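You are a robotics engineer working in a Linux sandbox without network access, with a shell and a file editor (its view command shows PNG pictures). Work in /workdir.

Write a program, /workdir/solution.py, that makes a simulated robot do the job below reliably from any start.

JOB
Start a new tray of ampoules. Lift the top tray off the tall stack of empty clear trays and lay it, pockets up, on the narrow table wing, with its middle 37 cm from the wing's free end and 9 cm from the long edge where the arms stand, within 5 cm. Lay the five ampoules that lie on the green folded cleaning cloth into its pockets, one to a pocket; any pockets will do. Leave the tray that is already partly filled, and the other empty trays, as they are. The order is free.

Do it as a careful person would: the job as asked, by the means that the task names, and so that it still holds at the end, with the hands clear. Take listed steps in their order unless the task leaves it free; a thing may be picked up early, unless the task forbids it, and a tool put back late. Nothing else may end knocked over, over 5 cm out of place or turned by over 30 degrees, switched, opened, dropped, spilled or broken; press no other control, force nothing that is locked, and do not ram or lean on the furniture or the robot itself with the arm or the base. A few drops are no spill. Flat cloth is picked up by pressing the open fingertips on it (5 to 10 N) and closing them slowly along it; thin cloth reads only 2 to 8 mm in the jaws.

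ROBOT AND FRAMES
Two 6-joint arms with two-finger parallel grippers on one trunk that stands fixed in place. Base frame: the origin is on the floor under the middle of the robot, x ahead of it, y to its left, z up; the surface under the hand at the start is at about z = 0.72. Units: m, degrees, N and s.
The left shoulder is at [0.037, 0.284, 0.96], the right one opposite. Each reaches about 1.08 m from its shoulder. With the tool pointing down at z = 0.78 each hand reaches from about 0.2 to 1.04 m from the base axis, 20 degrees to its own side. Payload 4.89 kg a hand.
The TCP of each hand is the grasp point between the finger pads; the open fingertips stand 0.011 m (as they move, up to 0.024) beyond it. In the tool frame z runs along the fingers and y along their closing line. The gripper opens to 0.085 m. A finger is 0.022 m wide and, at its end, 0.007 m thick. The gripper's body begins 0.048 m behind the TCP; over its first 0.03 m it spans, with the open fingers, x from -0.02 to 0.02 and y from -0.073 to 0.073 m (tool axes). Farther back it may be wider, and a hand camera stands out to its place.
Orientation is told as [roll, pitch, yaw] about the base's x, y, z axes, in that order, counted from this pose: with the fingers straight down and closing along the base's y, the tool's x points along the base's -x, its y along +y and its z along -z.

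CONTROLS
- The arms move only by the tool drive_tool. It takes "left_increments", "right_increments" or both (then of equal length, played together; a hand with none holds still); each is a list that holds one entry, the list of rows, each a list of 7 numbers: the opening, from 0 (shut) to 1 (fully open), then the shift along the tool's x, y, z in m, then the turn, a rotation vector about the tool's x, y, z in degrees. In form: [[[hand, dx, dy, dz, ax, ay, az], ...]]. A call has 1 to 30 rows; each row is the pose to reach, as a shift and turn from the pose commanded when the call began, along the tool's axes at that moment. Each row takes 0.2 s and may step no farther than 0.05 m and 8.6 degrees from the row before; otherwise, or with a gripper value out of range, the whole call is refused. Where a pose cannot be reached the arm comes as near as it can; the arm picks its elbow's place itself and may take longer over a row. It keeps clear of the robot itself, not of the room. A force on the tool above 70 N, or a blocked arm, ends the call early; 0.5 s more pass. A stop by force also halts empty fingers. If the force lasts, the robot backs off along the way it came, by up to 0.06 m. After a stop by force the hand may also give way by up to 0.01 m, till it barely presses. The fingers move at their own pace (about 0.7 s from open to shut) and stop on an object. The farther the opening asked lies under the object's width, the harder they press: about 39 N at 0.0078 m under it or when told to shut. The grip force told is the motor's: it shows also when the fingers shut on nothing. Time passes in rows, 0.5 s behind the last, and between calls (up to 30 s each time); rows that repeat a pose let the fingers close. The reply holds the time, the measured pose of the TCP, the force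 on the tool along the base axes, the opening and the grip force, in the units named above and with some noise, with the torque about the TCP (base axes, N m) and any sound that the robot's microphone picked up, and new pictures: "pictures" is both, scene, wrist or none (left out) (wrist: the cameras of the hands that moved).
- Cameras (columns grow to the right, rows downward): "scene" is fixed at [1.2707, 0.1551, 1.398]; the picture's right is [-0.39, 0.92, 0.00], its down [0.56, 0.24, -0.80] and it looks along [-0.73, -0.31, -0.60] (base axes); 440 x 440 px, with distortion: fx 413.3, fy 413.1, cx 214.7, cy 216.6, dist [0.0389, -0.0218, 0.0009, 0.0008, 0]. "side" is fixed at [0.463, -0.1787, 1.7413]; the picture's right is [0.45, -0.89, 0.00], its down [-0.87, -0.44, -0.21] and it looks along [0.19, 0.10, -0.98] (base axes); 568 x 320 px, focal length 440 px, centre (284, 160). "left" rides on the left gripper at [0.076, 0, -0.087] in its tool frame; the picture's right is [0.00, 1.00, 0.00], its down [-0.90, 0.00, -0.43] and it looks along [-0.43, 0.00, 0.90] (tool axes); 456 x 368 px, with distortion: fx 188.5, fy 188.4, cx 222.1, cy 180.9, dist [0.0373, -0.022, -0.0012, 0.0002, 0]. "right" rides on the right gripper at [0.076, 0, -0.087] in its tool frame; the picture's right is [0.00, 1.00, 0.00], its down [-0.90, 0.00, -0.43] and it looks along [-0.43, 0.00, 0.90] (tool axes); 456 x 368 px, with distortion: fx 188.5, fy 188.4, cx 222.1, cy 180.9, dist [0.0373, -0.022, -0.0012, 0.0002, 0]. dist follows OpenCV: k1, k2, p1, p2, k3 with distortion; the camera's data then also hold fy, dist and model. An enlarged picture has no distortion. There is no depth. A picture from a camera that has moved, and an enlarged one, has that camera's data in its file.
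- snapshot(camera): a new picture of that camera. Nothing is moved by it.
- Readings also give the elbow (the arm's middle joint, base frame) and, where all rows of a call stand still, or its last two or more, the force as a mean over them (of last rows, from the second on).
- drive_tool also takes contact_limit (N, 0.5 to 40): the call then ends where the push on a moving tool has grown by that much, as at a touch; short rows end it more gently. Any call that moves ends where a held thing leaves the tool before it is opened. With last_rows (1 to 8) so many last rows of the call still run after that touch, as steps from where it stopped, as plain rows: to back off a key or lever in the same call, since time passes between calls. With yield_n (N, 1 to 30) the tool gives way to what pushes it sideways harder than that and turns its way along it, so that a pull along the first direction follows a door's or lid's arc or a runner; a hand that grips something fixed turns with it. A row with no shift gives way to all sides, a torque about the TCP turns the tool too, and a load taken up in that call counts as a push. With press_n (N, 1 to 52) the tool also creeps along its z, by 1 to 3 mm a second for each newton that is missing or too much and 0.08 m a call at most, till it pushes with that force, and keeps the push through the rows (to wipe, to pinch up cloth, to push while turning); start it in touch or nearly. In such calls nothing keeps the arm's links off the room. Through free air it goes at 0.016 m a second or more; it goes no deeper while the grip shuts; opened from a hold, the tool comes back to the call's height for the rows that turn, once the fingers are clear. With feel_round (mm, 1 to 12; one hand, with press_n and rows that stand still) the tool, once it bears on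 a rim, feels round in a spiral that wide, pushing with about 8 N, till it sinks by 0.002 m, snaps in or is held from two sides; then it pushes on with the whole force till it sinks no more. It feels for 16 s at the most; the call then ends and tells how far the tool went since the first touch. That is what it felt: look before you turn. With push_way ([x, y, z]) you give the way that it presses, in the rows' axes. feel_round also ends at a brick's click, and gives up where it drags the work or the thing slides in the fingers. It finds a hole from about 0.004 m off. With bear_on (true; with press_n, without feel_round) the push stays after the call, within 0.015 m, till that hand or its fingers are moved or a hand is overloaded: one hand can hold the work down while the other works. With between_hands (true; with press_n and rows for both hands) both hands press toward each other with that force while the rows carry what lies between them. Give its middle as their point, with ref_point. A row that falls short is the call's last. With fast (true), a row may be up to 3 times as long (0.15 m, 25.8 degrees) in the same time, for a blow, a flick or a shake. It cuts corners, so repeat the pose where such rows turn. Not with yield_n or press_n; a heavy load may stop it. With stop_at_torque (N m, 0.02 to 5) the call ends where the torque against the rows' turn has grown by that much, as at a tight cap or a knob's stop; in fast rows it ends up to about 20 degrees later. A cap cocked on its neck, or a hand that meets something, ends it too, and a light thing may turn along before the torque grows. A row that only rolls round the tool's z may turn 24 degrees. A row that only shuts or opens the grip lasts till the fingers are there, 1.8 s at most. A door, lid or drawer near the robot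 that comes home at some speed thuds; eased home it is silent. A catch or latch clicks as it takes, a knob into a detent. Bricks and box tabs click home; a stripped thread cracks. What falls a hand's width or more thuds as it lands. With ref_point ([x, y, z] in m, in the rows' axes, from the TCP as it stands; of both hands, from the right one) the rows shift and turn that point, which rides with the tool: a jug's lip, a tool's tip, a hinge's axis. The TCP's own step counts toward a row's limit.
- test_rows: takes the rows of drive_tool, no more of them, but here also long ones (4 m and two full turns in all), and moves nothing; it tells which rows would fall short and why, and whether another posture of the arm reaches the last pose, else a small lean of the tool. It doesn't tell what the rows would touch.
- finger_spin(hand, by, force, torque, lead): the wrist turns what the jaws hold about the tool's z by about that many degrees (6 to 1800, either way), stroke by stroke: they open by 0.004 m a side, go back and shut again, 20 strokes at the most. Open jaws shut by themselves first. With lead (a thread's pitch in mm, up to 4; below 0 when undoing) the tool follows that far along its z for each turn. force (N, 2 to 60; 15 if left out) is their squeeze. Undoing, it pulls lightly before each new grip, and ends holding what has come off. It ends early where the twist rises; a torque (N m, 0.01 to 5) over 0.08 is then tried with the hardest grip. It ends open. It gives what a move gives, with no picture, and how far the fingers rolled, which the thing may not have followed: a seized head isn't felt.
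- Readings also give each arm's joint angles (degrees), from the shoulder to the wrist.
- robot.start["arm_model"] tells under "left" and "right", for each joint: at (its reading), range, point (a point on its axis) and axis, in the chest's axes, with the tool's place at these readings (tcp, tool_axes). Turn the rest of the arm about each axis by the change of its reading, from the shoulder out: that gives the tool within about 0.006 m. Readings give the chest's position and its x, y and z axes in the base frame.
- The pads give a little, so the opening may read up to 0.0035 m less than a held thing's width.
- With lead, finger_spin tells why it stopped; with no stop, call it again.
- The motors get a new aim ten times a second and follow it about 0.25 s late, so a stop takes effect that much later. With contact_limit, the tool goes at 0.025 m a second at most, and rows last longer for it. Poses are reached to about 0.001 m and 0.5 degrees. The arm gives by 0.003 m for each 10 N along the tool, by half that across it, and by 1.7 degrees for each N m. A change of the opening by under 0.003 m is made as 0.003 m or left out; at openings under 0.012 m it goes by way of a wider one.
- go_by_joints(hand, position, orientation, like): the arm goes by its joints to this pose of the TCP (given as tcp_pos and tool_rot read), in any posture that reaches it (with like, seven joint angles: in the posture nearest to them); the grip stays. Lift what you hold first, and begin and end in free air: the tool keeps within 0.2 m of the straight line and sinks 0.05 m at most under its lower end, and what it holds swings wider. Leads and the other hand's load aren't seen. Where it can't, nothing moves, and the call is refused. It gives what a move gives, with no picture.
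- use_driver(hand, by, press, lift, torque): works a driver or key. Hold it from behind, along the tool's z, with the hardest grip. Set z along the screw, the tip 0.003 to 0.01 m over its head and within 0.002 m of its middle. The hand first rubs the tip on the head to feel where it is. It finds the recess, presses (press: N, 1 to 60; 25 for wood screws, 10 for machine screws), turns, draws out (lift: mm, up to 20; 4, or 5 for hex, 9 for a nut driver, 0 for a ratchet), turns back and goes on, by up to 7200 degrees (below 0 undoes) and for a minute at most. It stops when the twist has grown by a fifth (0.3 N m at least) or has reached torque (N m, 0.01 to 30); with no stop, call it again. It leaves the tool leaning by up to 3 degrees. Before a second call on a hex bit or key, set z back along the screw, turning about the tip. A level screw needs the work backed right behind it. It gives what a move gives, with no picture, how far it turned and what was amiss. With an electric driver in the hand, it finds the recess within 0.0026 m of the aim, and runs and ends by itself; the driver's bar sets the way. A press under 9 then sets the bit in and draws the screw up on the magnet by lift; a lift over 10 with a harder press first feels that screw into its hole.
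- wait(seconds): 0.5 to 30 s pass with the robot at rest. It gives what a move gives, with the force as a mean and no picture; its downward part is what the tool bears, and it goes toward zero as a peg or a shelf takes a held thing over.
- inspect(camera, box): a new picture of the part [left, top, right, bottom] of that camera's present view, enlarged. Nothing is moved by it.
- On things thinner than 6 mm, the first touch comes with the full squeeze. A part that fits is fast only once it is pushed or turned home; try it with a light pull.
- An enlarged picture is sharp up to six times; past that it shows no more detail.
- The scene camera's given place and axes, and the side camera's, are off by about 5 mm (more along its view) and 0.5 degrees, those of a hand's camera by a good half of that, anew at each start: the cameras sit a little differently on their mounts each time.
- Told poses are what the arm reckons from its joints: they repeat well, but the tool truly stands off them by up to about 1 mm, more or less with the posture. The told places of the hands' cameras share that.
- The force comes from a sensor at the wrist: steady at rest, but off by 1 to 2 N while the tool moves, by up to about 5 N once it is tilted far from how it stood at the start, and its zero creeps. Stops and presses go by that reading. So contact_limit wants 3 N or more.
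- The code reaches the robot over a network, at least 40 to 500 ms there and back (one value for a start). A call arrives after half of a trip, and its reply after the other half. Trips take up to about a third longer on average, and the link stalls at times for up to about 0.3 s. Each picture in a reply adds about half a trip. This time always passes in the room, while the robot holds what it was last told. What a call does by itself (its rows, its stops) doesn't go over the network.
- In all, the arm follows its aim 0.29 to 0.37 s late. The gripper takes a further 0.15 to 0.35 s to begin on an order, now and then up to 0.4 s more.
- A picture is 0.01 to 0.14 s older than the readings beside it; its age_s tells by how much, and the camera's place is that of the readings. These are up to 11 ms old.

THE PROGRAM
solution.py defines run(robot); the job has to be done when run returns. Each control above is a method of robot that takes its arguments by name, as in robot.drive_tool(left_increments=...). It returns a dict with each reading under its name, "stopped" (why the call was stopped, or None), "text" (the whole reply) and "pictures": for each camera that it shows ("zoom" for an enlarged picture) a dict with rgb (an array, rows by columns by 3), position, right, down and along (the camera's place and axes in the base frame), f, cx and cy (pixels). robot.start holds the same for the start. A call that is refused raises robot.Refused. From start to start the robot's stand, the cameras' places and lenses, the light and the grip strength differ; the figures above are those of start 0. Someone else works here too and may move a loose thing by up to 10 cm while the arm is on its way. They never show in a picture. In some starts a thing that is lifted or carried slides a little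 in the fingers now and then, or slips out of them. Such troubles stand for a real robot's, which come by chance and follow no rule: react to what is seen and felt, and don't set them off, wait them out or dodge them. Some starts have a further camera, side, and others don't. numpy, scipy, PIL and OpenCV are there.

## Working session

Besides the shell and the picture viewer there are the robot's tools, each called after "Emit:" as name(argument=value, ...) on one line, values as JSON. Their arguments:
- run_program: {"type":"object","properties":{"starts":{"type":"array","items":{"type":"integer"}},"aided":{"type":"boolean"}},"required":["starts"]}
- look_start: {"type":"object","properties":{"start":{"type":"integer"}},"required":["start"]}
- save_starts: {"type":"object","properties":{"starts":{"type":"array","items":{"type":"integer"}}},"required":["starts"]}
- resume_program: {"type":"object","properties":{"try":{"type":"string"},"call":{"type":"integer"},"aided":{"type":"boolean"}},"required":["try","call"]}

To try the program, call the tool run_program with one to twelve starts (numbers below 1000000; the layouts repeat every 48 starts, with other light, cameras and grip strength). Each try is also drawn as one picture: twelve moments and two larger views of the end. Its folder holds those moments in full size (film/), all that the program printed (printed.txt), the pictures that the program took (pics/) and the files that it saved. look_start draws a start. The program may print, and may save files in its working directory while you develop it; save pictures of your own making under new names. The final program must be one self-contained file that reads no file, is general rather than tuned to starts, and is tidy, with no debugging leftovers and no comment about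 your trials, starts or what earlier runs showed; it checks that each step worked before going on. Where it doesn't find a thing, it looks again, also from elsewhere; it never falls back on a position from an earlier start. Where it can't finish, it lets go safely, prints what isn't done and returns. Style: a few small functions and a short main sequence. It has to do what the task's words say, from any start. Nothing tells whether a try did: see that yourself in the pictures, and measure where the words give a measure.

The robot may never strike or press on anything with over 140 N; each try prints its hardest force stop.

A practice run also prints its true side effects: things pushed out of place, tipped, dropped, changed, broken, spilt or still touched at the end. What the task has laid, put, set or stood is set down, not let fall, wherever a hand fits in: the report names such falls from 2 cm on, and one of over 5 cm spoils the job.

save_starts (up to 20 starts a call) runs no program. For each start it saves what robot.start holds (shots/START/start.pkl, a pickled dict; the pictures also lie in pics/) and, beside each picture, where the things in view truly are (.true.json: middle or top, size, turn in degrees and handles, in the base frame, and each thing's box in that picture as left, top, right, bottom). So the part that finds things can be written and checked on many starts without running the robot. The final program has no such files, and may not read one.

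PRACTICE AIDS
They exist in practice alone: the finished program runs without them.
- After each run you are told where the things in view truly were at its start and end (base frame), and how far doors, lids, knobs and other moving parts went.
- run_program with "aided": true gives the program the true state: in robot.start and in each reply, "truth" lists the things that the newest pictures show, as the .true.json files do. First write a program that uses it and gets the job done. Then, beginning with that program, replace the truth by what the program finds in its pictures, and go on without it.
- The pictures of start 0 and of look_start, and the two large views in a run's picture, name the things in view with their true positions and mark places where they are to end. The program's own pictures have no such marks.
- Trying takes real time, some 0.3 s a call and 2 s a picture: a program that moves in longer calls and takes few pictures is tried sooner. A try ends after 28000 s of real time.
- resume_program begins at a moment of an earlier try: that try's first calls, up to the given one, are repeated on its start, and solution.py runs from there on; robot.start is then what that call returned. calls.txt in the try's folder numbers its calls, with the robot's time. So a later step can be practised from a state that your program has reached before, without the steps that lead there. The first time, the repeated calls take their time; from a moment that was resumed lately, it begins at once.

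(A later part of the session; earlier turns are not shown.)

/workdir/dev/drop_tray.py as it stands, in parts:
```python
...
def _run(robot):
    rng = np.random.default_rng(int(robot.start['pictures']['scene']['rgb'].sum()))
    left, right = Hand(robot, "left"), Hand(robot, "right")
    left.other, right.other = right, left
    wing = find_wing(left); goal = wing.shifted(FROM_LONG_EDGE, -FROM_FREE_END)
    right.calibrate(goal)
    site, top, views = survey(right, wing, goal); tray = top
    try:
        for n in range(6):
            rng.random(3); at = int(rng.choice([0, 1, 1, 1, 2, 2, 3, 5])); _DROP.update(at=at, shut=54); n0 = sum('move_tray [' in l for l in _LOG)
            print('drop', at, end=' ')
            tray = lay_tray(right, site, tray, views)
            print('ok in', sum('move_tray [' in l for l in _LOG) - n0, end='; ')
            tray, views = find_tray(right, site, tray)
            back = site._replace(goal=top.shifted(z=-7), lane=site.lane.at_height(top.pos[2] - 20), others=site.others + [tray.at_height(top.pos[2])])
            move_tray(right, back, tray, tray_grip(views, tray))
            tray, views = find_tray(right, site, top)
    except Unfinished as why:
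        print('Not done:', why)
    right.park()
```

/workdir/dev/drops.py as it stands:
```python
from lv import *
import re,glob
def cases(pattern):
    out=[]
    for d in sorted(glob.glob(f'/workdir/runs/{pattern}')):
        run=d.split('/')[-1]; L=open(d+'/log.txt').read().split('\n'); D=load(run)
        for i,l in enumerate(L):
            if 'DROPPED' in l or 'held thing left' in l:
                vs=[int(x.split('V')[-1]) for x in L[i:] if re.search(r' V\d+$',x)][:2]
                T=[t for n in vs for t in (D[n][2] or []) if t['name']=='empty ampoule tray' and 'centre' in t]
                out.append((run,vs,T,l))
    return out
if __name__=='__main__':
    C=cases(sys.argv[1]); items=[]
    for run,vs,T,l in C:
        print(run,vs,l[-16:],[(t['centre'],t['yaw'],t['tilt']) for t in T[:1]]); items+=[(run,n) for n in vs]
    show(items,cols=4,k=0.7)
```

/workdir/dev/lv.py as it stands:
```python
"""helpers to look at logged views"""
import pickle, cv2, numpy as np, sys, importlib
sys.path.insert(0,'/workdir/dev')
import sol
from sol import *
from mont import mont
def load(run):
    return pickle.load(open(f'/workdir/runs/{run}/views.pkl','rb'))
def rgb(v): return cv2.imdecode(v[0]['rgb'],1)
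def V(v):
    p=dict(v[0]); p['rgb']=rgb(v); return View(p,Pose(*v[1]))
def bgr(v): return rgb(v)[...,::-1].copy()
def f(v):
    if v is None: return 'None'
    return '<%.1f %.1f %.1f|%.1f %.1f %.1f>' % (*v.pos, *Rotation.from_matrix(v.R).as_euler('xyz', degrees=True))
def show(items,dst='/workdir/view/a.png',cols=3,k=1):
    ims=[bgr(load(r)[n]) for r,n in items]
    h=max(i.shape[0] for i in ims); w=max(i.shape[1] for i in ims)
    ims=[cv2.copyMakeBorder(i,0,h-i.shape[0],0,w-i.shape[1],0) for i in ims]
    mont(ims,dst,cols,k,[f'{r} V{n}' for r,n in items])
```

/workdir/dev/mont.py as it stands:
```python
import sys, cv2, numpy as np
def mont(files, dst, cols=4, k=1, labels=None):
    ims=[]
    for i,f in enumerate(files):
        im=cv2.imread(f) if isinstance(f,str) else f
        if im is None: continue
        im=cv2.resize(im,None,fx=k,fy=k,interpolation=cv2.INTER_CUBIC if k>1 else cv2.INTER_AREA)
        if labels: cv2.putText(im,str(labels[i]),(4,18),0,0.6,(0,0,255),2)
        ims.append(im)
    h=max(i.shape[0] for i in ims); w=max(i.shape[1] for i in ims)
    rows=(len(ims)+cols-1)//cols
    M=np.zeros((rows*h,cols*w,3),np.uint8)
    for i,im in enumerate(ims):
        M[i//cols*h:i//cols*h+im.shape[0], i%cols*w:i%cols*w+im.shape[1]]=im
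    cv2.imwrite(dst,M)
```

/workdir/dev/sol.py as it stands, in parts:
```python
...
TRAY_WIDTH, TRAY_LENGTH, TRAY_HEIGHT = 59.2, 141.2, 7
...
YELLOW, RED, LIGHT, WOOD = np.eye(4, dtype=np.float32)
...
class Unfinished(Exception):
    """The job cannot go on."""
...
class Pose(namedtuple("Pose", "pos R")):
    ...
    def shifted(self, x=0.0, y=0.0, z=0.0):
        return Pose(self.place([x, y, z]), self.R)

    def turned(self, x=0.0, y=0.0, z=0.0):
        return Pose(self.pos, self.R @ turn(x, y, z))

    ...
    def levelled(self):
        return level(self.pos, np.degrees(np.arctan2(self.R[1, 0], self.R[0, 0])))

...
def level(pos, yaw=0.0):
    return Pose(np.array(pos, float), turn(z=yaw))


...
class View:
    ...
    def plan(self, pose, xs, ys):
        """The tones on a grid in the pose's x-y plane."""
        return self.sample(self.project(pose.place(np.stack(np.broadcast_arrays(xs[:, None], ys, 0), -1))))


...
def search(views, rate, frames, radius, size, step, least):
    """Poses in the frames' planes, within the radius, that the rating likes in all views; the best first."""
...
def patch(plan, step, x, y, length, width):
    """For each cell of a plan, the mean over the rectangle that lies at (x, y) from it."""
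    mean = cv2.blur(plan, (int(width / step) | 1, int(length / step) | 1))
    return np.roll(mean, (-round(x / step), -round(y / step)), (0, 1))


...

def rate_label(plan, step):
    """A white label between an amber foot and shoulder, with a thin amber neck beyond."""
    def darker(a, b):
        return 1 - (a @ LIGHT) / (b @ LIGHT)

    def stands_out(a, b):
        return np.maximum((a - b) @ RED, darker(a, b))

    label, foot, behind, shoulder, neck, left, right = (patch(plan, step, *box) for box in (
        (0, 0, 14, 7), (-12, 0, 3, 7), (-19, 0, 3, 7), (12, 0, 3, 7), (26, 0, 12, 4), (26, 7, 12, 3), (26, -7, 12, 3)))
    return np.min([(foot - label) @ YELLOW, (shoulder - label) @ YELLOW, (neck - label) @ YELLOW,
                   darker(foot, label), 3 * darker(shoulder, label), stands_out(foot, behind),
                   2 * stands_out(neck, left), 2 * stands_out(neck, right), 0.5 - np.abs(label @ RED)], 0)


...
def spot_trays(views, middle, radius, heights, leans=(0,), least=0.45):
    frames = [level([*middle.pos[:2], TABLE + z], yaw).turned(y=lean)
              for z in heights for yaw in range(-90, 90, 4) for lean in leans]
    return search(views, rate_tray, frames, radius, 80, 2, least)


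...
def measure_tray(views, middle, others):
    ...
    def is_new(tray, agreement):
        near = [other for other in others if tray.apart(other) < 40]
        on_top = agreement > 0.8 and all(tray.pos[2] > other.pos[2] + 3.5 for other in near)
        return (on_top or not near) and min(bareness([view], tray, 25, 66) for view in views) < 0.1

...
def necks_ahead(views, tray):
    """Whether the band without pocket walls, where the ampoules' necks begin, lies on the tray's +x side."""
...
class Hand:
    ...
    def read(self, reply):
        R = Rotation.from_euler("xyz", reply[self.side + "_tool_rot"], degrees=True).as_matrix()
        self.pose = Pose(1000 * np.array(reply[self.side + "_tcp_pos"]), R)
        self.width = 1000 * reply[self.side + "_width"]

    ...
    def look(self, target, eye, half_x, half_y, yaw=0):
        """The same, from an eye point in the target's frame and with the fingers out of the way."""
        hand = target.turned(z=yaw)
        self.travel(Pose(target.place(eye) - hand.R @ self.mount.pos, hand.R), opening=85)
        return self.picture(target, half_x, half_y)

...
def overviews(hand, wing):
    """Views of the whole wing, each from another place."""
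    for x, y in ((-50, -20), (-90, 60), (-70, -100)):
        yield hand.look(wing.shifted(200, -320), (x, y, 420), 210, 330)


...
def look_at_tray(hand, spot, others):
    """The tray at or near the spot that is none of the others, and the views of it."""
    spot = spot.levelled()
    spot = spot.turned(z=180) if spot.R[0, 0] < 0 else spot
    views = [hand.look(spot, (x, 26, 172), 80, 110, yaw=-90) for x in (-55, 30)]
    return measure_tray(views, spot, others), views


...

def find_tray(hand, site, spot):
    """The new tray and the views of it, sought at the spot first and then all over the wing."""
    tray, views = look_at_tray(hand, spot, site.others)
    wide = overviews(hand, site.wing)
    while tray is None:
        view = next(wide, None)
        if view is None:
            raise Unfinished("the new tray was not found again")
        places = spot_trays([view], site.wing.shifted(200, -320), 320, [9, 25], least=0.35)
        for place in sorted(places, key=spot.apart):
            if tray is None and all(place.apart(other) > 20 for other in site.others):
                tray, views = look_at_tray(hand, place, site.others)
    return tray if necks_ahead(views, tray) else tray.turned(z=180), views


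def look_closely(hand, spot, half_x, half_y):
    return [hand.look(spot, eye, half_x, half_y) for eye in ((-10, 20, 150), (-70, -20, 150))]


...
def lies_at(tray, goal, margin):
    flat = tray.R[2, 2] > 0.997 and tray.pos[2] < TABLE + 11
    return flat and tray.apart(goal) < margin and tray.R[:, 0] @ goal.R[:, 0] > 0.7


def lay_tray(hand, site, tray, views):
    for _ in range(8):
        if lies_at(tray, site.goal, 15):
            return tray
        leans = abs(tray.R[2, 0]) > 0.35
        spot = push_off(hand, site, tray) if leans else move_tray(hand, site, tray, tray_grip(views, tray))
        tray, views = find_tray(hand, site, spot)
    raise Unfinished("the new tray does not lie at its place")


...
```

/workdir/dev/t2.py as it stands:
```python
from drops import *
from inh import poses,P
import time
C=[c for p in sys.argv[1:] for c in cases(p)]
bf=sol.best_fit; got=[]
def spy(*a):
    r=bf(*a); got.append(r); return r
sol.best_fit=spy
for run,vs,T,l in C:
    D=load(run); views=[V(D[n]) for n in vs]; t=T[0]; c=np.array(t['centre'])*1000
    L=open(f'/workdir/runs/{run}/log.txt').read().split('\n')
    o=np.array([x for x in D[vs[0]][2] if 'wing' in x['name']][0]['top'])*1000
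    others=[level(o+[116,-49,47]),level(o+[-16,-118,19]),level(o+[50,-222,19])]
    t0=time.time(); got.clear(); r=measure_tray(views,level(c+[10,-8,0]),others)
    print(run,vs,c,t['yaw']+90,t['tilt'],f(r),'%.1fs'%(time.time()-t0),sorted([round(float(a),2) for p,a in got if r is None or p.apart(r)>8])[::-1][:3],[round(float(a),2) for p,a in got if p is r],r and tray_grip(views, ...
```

View /workdir/view/a.png

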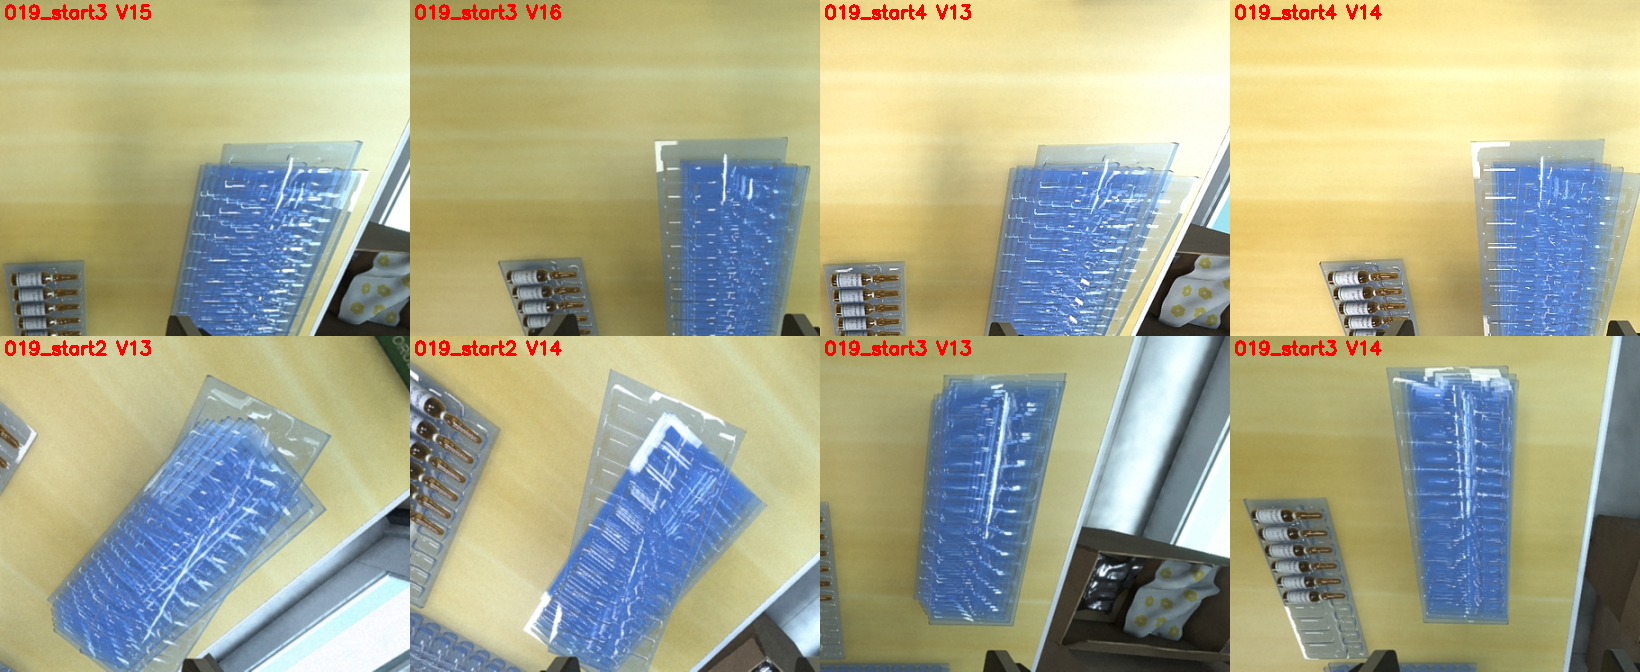

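```bash
cd /workdir/dev; python - <<'E'
s=open('sol.py').read()
a=s.index('def find_tray(hand, site, spot):'); b=s.index('def look_closely(')
s=s[:a]+'''def likely_places(hand, site, spot):
    """Where a tray that was last at the spot may be: there, back on its stack or anywhere on the wing."""
    yield from (spot, site.others[0])
    for view in overviews(hand, site.wing):
        places = spot_trays([view], site.wing.shifted(200, -320), 320, [9, 25], least=0.35)
        yield from (place for place in sorted(places, key=spot.apart) if min(map(place.apart, site.others)) > 20)


def find_tray(hand, site, spot):
    """The new tray and the views of it."""
    for place in likely_places(hand, site, spot):
        tray, views = look_at_tray(hand, place, site.others)
        if tray is not None:
            return tray, views
    raise Unfinished("the new tray was not found again")


'''+s[b:]
s=s.replace('''        on_top = agreement > 0.8 and all(tray.pos[2] > other.pos[2] + 3.5 for other in near)''','''        on_top = agreement > 0.7 and all(3.5 < tray.pos[2] - other.pos[2] < 12 for other in near)''')
s=s.replace('''    for _ in range(8):
        if lies_at(tray, site.goal, 15):
            return tray
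''','''    for _ in range(8):
        if lies_at(tray, site.goal, 15):
            if necks_ahead(views, tray):
                return tray
            tray = tray.turned(z=180)
''')
open('sol.py','w').write(s)
E
grep -n "def lies_at" -A 18 sol.py; python t2.py '019_*' 2>&1 | cut -c1-200
```

```text
593:def lies_at(tray, goal, margin):
594-    flat = tray.R[2, 2] > 0.997 and tray.pos[2] < TABLE + 11
595-    return flat and tray.apart(goal) < margin and tray.R[:, 0] @ goal.R[:, 0] > 0.7
596-
597-
598-def lay_tray(hand, site, tray, views):
599-    for _ in range(8):
600-        if lies_at(tray, site.goal, 15):
601-            if necks_ahead(views, tray):
602-                return tray
603-            tray = tray.turned(z=180)
604-        leans = abs(tray.R[2, 0]) > 0.35
605-        spot = push_off(hand, site, tray) if leans else move_tray(hand, site, tray, tray_grip(views, tray))
606-        tray, views = find_tray(hand, site, spot)
607-    raise Unfinished("the new tray does not lie at its place")
608-
609-
610-# ---------------------------------------------------------------- the ampoules
611-
019_start2 [5, 6] [734. -42. 723.] 2.0 0 <734.9 -41.5 727.2|0.1 -0.0 1.8> 2.1s [0.68, 0.59, 0.53] [0.98] 50.0
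019_start2 [11, 12] [805. -80. 771.] 2.0 4 <805.7 -78.7 774.7|-0.3 -3.8 2.5> 1.8s [0.68, 0.52, 0.52] [1.0] 0.0
019_start2 [13, 14] [799. -71. 770.] 20.0 4 None 11.2s [0.73, 0.65, 0.63] [] None
019_start3 [5, 6] [834. -57. 723.] 1.0 0 <832.1 -57.1 727.3|-0.1 -0.1 1.1> 1.7s [0.36] [0.89] 15.0
019_start3 [7, 8] [842. -55. 723.] -1.0 0 <840.9 -55.5 727.2|-0.2 0.2 -0.9> 1.8s [0.61, 0.47, 0.43] [0.89] 15.0
019_start3 [15, 16] [ 893. -118.  770.] 2.0 3 None 10.4s [0.6, 0.44, 0.08] [] None
019_start4 [5, 6] [737. -63. 729.] -4.0 12 <735.1 -61.2 732.6|-0.2 -12.5 -3.9> 1.5s [] [0.81] 25.0
019_start4 [13, 14] [ 791. -117.  770.] 2.0 4 None 10.6s [0.7, 0.37, 0.36] [] None
019_start5 [6, 7] [784. -62. 723.] 0.0 0 <785.2 -61.8 726.6|0.0 0.5 -0.6> 1.5s [] [0.92] 20.0
019_start5 [14, 15] [ 850. -121.  771.] 20.0 3 None 11.2s [0.75, 0.56, 0.42] [] None
```

```bash
cd /workdir; sed -i 's/rng.choice(\[0, 1, 1, 1, 2, 2, 3, 5\])/rng.choice([0, 0, 0, 1, 1, 2])/' dev/drop_tray.py; cat dev/sol.py dev/hook.py dev/drop_tray.py > solution.py
```

```text
(no output)
```

Emit:
run_program(starts=[2,3,4,5], aided=true)

```text
start 2: the program ran to its end; ended at 141 s after 49 calls; force stops 0; side effects: none; picture: runs/021_start2/film.png
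truly, at the start (base frame, m): empty ampoule tray middle [0.806, -0.079, 0.771], turned -88.0 degrees; narrow table wing top [0.69, -0.03, 0.72], turned -90.0 degrees; ampoule middle [0.636, 0.095, 0.745], turned -90.0 degrees; empty ampoule tray top [0.806, -0.079, 0.768], turned -88.0 degrees; ampoule middle [0.636, 0.14, 0.745], turned -90.0 degrees; ampoule middle [0.636, 0.185, 0.745], turned -90.0 degrees; ampoule middle [0.636, 0.23, 0.745], turned -90.0 degrees; ampoule middle [0.696, 0.16, 0.745], turned -90.0 degrees; long carton flap middle [0.646, -0.378, 0.798], turned to 204.1 degrees (shut 0.0, open 170.0); empty ampoule tray middle [0.739, -0.252, 0.73], turned -179.0 degrees; empty ampoule tray middle [0.74, -0.252, 0.723], turned -178.0 degrees; folded cleaning cloth middle [0.63, 0.16, 0.73], turned -90.0 degrees; ampoule middle [0.675, -0.154, 0.726], turned -87.0 degrees; ampoule middle [0.674, -0.141, 0.726], turned -87.0 degrees; begun ampoule tray middle [0.674, -0.148, 0.723], turned -87.0 degrees; ampoule middle [0.673, -0.128, 0.726], turned -87.0 degrees
truly, at the end (base frame, m): empty ampoule tray middle [0.793, -0.064, 0.771], turned -88.0 degrees; narrow table wing top [0.69, -0.03, 0.72], turned -90.0 degrees; ampoule middle [0.636, 0.095, 0.745], turned -90.0 degrees; empty ampoule tray top [0.793, -0.064, 0.768], turned -88.0 degrees; ampoule middle [0.636, 0.14, 0.745], turned -90.0 degrees; ampoule middle [0.636, 0.185, 0.745], turned -90.0 degrees; ampoule middle [0.636, 0.23, 0.745], turned -90.0 degrees; ampoule middle [0.696, 0.16, 0.745], turned -90.0 degrees; short carton flap middle [0.513, -0.559, 0.824], turned to 3.9 degrees (shut 0.0, open 170.0); ampoule middle [0.604, -0.467, 0.779], turned 79.0 degrees; ampoule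 middle [0.547, -0.535, 0.769], turned -104.0 degrees; ampoule middle [0.596, -0.524, 0.78], turned -21.0 degrees; ampoule middle [0.571, -0.562, 0.778], turned -66.0 degrees; ampoule middle [0.57, -0.551, 0.775], turned -67.0 degrees; ampoule middle [0.622, -0.478, 0.778], turned 106.0 degrees; ampoule middle [0.618, -0.47, 0.772], turned 101.0 degrees
truly, parts that move: long carton flap turns from 0 (shut) to 170 (open) degrees: 204.1 at the start, 204.1 to 204.1 on the way, 204.1 at the end; short carton flap turns from 0 (shut) to 170 (open) degrees: 3.9 at the start, 3.9 to 3.9 on the way, 3.9 at the end; carton side panel turns from 86 (shut) to 0 (open) degrees: 0.9 at the start, 0.9 to 0.9 on the way, 0.9 at the end; carton front panel turns from 86 (shut) to 0 (open) degrees: 0.9 at the start, 0.9 to 0.9 on the way, 0.9 at the end; carton end flap turns from 0 (shut) to 92 (open) degrees: 0 at the start, 0 to 0 on the way, 0 at the end
drop 0 Not done: the new tray was not found again
t 141.3 trays 1 amps 0 nudges 0 slips 0

start 3: the program ran to its end; ended at 137 s after 49 calls; force stops 0; side effects: none; picture: runs/021_start3/film.png
truly, at the start (base frame, m): empty ampoule tray middle [0.906, -0.129, 0.771], turned -88.0 degrees; narrow table wing top [0.79, -0.08, 0.72], turned -90.0 degrees; ampoule middle [0.736, 0.045, 0.745], turned -90.0 degrees; empty ampoule tray top [0.906, -0.129, 0.768], turned -88.0 degrees; ampoule middle [0.736, 0.09, 0.745], turned -90.0 degrees; ampoule middle [0.736, 0.135, 0.745], turned -90.0 degrees; ampoule middle [0.736, 0.18, 0.745], turned -90.0 degrees; ampoule middle [0.796, 0.11, 0.745], turned -90.0 degrees; long carton flap middle [0.746, -0.428, 0.798], turned to 204.1 degrees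 (shut 0.0, open 170.0); folded cleaning cloth middle [0.73, 0.11, 0.73], turned -90.0 degrees; ampoule middle [0.775, -0.204, 0.726], turned -87.0 degrees; ampoule middle [0.774, -0.191, 0.726], turned -87.0 degrees; ampoule middle [0.773, -0.178, 0.726], turned -87.0 degrees; begun ampoule tray middle [0.774, -0.198, 0.723], turned -87.0 degrees; ampoule middle [0.773, -0.165, 0.726], turned -87.0 degrees; ampoule middle [0.772, -0.152, 0.726], turned -87.0 degrees
truly, at the end (base frame, m): empty ampoule tray middle [0.882, -0.107, 0.77], turned -89.0 degrees; narrow table wing top [0.79, -0.08, 0.72], turned -90.0 degrees; ampoule middle [0.736, 0.045, 0.745], turned -90.0 degrees; empty ampoule tray top [0.883, -0.107, 0.768], turned -89.0 degrees; ampoule middle [0.736, 0.09, 0.745], turned -90.0 degrees; ampoule middle [0.736, 0.135, 0.745], turned -90.0 degrees; ampoule middle [0.736, 0.18, 0.745], turned -90.0 degrees; ampoule middle [0.796, 0.11, 0.745], turned -90.0 degrees; short carton flap middle [0.613, -0.609, 0.824], turned to 3.9 degrees (shut 0.0, open 170.0); ampoule middle [0.639, -0.54, 0.769], turned -29.0 degrees; ampoule middle [0.658, -0.532, 0.776], turned -54.0 degrees; ampoule middle [0.667, -0.5, 0.774], turned 80.0 degrees; ampoule middle [0.658, -0.553, 0.773], turned 87.0 degrees; ampoule middle [0.668, -0.535, 0.769], turned -53.0 degrees; ampoule middle [0.679, -0.493, 0.769], turned -90.0 degrees; ampoule middle [0.692, -0.508, 0.769], turned -86.0 degrees
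truly, parts that move: long carton flap turns from 0 (shut) to 170 (open) degrees: 204.1 at the start, 204.1 to 204.1 on the way, 204.1 at the end; short carton flap turns from 0 (shut) to 170 (open) degrees: 3.9 at the start, 3.9 to 3.9 on the way, 3.9 at the end; carton side panel turns from 86 (shut) to 0 (open) degrees: 0.9 at the start, 0.9 to 0.9 on the way, 0.9 at the end; carton end flap turns from 0 (shut) to 92 (open) degrees: 0 at the start, 0 to 0 on the way, 0 at the end
drop 1 Not done: the new tray was not found again
t 137.2 trays 1 amps 0 nudges 0 slips 0

start 4: the program ran to its end; ended at 193 s after 87 calls; force stops 0; side effects: none; picture: runs/021_start4/film.png
truly, at the start (base frame, m): empty ampoule tray middle [0.806, -0.129, 0.771], turned -88.0 degrees; narrow table wing top [0.69, -0.08, 0.72], turned -90.0 degrees; ampoule middle [0.636, 0.045, 0.745], turned -90.0 degrees; empty ampoule tray top [0.806, -0.129, 0.768], turned -88.0 degrees; ampoule middle [0.636, 0.09, 0.745], turned -90.0 degrees; ampoule middle [0.636, 0.135, 0.745], turned -90.0 degrees; ampoule middle [0.636, 0.18, 0.745], turned -90.0 degrees; ampoule middle [0.696, 0.11, 0.745], turned -90.0 degrees; long carton flap middle [0.646, -0.428, 0.798], turned to 204.1 degrees (shut 0.0, open 170.0); ampoule middle [0.679, -0.51, 0.779], turned -40.0 degrees; ampoule middle [0.694, -0.511, 0.781], turned 138.0 degrees; ampoule middle [0.645, -0.526, 0.776], turned 96.0 degrees; ampoule middle [0.678, -0.523, 0.776], turned -42.0 degrees; ampoule middle [0.604, -0.517, 0.779], turned 79.0 degrees; empty ampoule tray middle [0.74, -0.302, 0.73], turned -179.0 degrees; ampoule middle [0.682, -0.534, 0.779], turned -25.0 degrees
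truly, at the end (base frame, m): empty ampoule tray middle [0.792, -0.116, 0.77], turned -88.0 degrees; narrow table wing top [0.69, -0.08, 0.72], turned -90.0 degrees; ampoule middle [0.636, 0.045, 0.745], turned -90.0 degrees; empty ampoule tray top [0.792, -0.116, 0.768], turned -88.0 degrees; ampoule middle [0.636, 0.09, 0.745], turned -90.0 degrees; ampoule middle [0.636, 0.135, 0.745], turned -90.0 degrees; ampoule middle [0.636, 0.18, 0.745], turned -90.0 degrees; ampoule middle [0.696, 0.11, 0.745], turned -90.0 degrees; short carton flap middle [0.514, -0.609, 0.824], turned to 3.9 degrees (shut 0.0, open 170.0); ampoule middle [0.558, -0.532, 0.776], turned -54.0 degrees; ampoule middle [0.539, -0.54, 0.769], turned -29.0 degrees; ampoule middle [0.604, -0.517, 0.779], turned 79.0 degrees; long carton flap middle [0.646, -0.428, 0.798], turned to 204.1 degrees (shut 0.0, open 170.0); ampoule middle [0.568, -0.535, 0.769], turned -53.0 degrees; ampoule middle [0.558, -0.553, 0.773], turned 87.0 degrees; ampoule middle [0.553, -0.575, 0.769], turned 84.0 degrees
truly, parts that move: long carton flap turns from 0 (shut) to 170 (open) degrees: 204.1 at the start, 204.1 to 204.1 on the way, 204.1 at the end; short carton flap turns from 0 (shut) to 170 (open) degrees: 3.9 at the start, 3.9 to 3.9 on the way, 3.9 at the end; carton end flap turns from 0 (shut) to 92 (open) degrees: 0 at the start, 0 to 0 on the way, 0 at the end; carton side panel turns from 86 (shut) to 0 (open) degrees: 0.9 at the start, 0.9 to 0.9 on the way, 0.9 at the end
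drop 1 ok in 2; drop 0 Not done: the new tray was not found again
t 192.6 trays 4 amps 0 nudges 0 slips 0

start 5: the program ran to its end; ended at 181 s after 88 calls; force stops 0; side effects: none; picture: runs/021_start5/film.png
truly, at the start (base frame, m): empty ampoule tray middle [0.856, -0.129, 0.771], turned -88.0 degrees; narrow table wing top [0.74, -0.08, 0.72], turned -90.0 degrees; ampoule middle [0.686, 0.045, 0.745], turned -90.0 degrees; empty ampoule tray top [0.856, -0.129, 0.768], turned -88.0 degrees; ampoule middle [0.686, 0.09, 0.745], turned -90.0 degrees; ampoule middle [0.686, 0.135, 0.745], turned -90.0 degrees; ampoule middle [0.686, 0.18, 0.745], turned -90.0 degrees; ampoule middle [0.746, 0.11, 0.745], turned -90.0 degrees; ampoule middle [0.723, -0.178, 0.726], turned -87.0 degrees; ampoule middle [0.724, -0.191, 0.726], turned -87.0 degrees; ampoule middle [0.723, -0.165, 0.726], turned -87.0 degrees; ampoule middle [0.725, -0.204, 0.726], turned -87.0 degrees; ampoule middle [0.722, -0.152, 0.726], turned -87.0 degrees; ampoule middle [0.721, -0.139, 0.726], turned -87.0 degrees; begun ampoule tray middle [0.724, -0.198, 0.723], turned -87.0 degrees; long carton flap middle [0.696, -0.428, 0.798], turned to 204.1 degrees (shut 0.0, open 170.0)
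truly, at the end (base frame, m): empty ampoule tray middle [0.834, -0.106, 0.769], turned -89.0 degrees; narrow table wing top [0.74, -0.08, 0.72], turned -90.0 degrees; ampoule middle [0.686, 0.045, 0.745], turned -90.0 degrees; empty ampoule tray top [0.834, -0.106, 0.767], turned -89.0 degrees; ampoule middle [0.686, 0.09, 0.745], turned -90.0 degrees; ampoule middle [0.686, 0.135, 0.745], turned -90.0 degrees; ampoule middle [0.686, 0.18, 0.745], turned -90.0 degrees; ampoule middle [0.746, 0.11, 0.745], turned -90.0 degrees; short carton flap middle [0.563, -0.609, 0.824], turned to 3.9 degrees (shut 0.0, open 170.0); ampoule middle [0.608, -0.532, 0.776], turned -54.0 degrees; ampoule middle [0.608, -0.553, 0.773], turned 87.0 degrees; ampoule middle [0.654, -0.517, 0.779], turned 79.0 degrees; long carton flap middle [0.696, -0.428, 0.798], turned to 204.1 degrees (shut 0.0, open 170.0); ampoule middle [0.631, -0.568, 0.78], turned -113.0 degrees; ampoule middle [0.646, -0.574, 0.78], turned -21.0 degrees; ampoule middle [0.668, -0.52, 0.772], turned 101.0 degrees
truly, parts that move: long carton flap turns from 0 (shut) to 170 (open) degrees: 204.1 at the start, 204.1 to 204.1 on the way, 204.1 at the end; short carton flap turns from 0 (shut) to 170 (open) degrees: 3.9 at the start, 3.9 to 3.9 on the way, 3.9 at the end; carton end flap turns from 0 (shut) to 92 (open) degrees: 0 at the start, 0 to 0 on the way, 0 at the end; carton side panel turns from 86 (shut) to 0 (open) degrees: 0.9 at the start, 0.9 to 0.9 on the way, 0.9 at the end
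drop 1 ok in 2; drop 1 Not done: the new tray was not found again
t 181.1 trays 4 amps 0 nudges 0 slips 0
```

```bash
cd /workdir/dev; cat > t21.py <<'E'
from lv import *
import re,glob
def stack_cases(pattern):
    out=[]
    for d in sorted(glob.glob(f'/workdir/runs/{pattern}')):
        run=d.split('/')[-1]; L=open(d+'/log.txt').read().split('\n'); D=load(run)
        for l in L:
            m=re.search(r'look_at_tray -> \[(.*), \[V(\d+), V(\d+)\]',l)
            if not m: continue
            vs=[int(m[2]),int(m[3])]
            T=[t for n in vs for t in (D[n][2] or []) if t['name']=='empty ampoule tray' and 'centre' in t]
            W=[x for n in vs for x in (D[n][2] or []) if 'wing' in x['name']]
            if not W: continue
            o=np.array(W[0]['top'])*1000
            cam=np.mean([D[n][1][0] for n in vs],0)
            if np.linalg.norm(cam[:2]-(o[:2]+[116-12,-49+26]))<8 and cam[2]>930: out.append((run,vs,T,o,m[1]))
    return out
if __name__=='__main__':
    items=[]
    for run,vs,T,o,got in stack_cases(sys.argv[1]):
        print(run,vs,got,[(np.round(np.array(t['centre'])*1000-o),t['yaw'],t['tilt']) for t in T[:2]])
        if got=='None': items+=[(run,n) for n in vs]
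    show(items[:8],cols=4,k=1)
E
python t21.py '021_*'
```

```text
021_start2 [7, 8] None [(array([103., -34.,  51.]), -88.0, 3), (array([114., -49.,  44.]), -88.0, 3)]
021_start3 [7, 8] None [(array([ 92., -27.,  50.]), -89.0, 3), (array([114., -50.,  44.]), -88.0, 3)]
021_start4 [11, 12] <803.6 -127.5 774.4|0.1 -3.5 2.1> [(array([115., -49.,  51.]), -88.0, 4), (array([114., -50.,  44.]), -89.0, 4)]
021_start4 [15, 16] None [(array([102., -36.,  50.]), -88.0, 4), (array([114., -50.,  44.]), -89.0, 4)]
021_start5 [12, 13] <857.4 -129.0 774.0|0.0 -4.4 1.2> [(array([117., -49.,  50.]), -88.0, 4), (array([115., -49.,  44.]), -89.0, 4)]
021_start5 [16, 17] None [(array([ 94., -26.,  49.]), -89.0, 4), (array([115., -49.,  44.]), -89.0, 4)]
```

View /workdir/view/a.png

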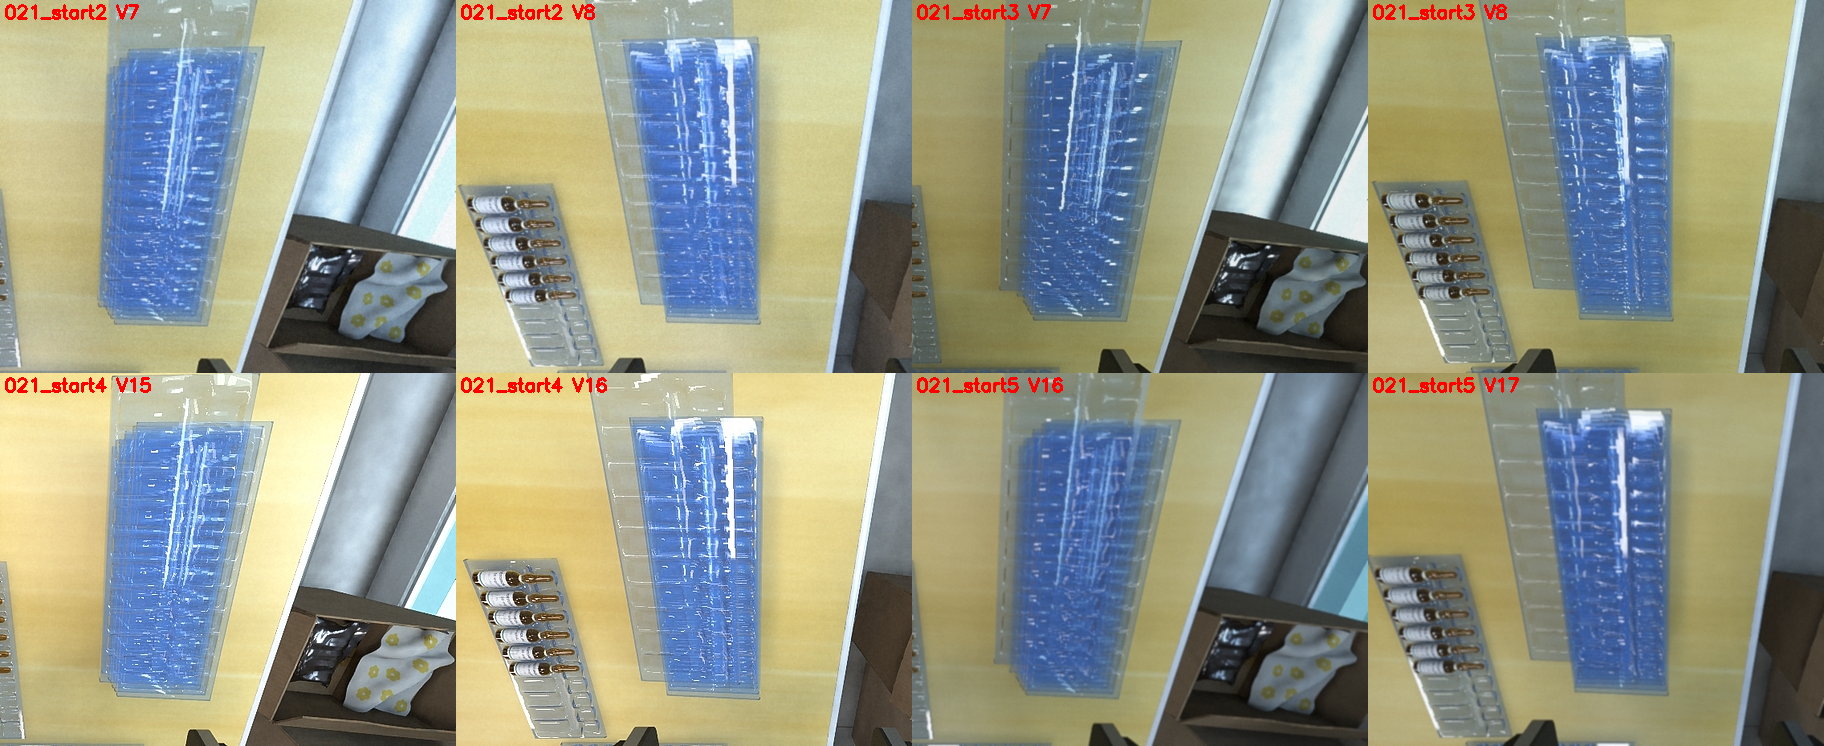

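```bash
cd /workdir/dev; cat > t22.py <<'E'
from t21 import *
for run,vs,T,o,got in stack_cases('021_*'):
    if got!='None': continue
    v=V(load(run)[vs[1]]); fr=level(o+[116,-49,54])
    xs=np.arange(-66,50,4.); p=v.plan(fr,xs,np.arange(-40,40,1.))
    y=np.median(p@YELLOW,1); w=np.percentile(v.tones[...,0],75)
    print(run,round(w,2),' '.join('%.1f'%a for a in y-w))
E
python t22.py
```

```text
021_start2 0.31 0.1 0.1 0.1 0.1 0.1 0.1 0.0 -0.2 -0.2 -0.3 -0.6 -0.9 -1.0 -1.0 -0.9 -1.0 -1.0 -0.9 -0.9 -1.0 -0.8 -0.9 -0.9 -0.8 -0.1 -0.0 0.0 0.0 0.0
021_start3 0.41 0.1 0.1 0.1 -0.0 -0.3 -0.3 -0.3 -0.3 -0.3 -0.6 -0.9 -0.9 -1.0 -1.0 -1.0 -1.0 -1.0 -0.9 -0.9 -1.0 -1.0 -1.0 -0.8 -0.3 -0.0 0.0 0.0 0.0 0.0
021_start4 0.41 0.1 0.1 0.1 0.1 0.1 0.1 -0.3 -0.3 -0.3 -0.3 -0.8 -1.0 -1.0 -1.0 -1.0 -1.0 -1.0 -1.0 -1.0 -0.9 -0.9 -0.9 -0.9 -0.5 -0.0 -0.0 0.0 0.0 0.0
021_start5 0.37 0.1 0.1 0.1 0.1 0.1 -0.3 -0.2 -0.3 -0.3 -0.3 -0.6 -1.0 -1.0 -1.0 -1.0 -0.9 -1.0 -1.0 -1.0 -0.9 -0.9 -1.0 -0.9 -0.7 -0.2 -0.0 0.0 0.0 0.0
```

```bash
cd /workdir/dev; python - <<'E'
s=open('sol.py').read()
s=s.replace('''def rate_label(plan, step):''','''def rate_overhang(plan, step):
    """Where one tray juts out from a stack it looks grey, between the stack's blue and the wood's yellow."""
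    lone = np.interp(plan @ WOOD, [-0.38, -0.32, -0.18, -0.1], [0, 1, 1, -3])
    return patch(lone, step, 0, 0, TRAY_WIDTH, TRAY_LENGTH)


def rate_label(plan, step):''')
a=s.index('def likely_places(hand, site, spot):'); b=s.index('def look_closely(')
s=s[:a]+'''def likely_places(hand, site, spot):
    yield spot
    for view in overviews(hand, site.wing):
        places = spot_trays([view], site.wing.shifted(200, -320), 320, [9, 25], least=0.35)
        yield from (place for place in sorted(places, key=spot.apart) if min(map(place.apart, site.others)) > 20)


def find_tray(hand, site, spot):
    """The new tray and the views of it, sought at the spot, then all over the wing, then askew on its stack."""
    for place in likely_places(hand, site, spot):
        tray, views = look_at_tray(hand, place, site.others)
        if tray is not None:
            return tray, views
    top = site.others[0].shifted(z=TRAY_HEIGHT)
    views = [hand.look(top.levelled(), (x, 50, 260), 100, 140, yaw=-90) for x in (-25, 5)]
    for tray in search(views, rate_overhang, [top.turned(z=yaw) for yaw in range(-30, 31, 2)], 60, 80, 1, 0.05):
        return tray, views
    raise Unfinished("the new tray was not found again")


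'''+s[b:]
s=s.replace("on_top = agreement > 0.7 and","on_top = agreement > 0.8 and")
open('sol.py','w').write(s)
E
cd ..; cat dev/sol.py dev/hook.py dev/drop_tray.py > solution.py
```

```text
(no output)
```

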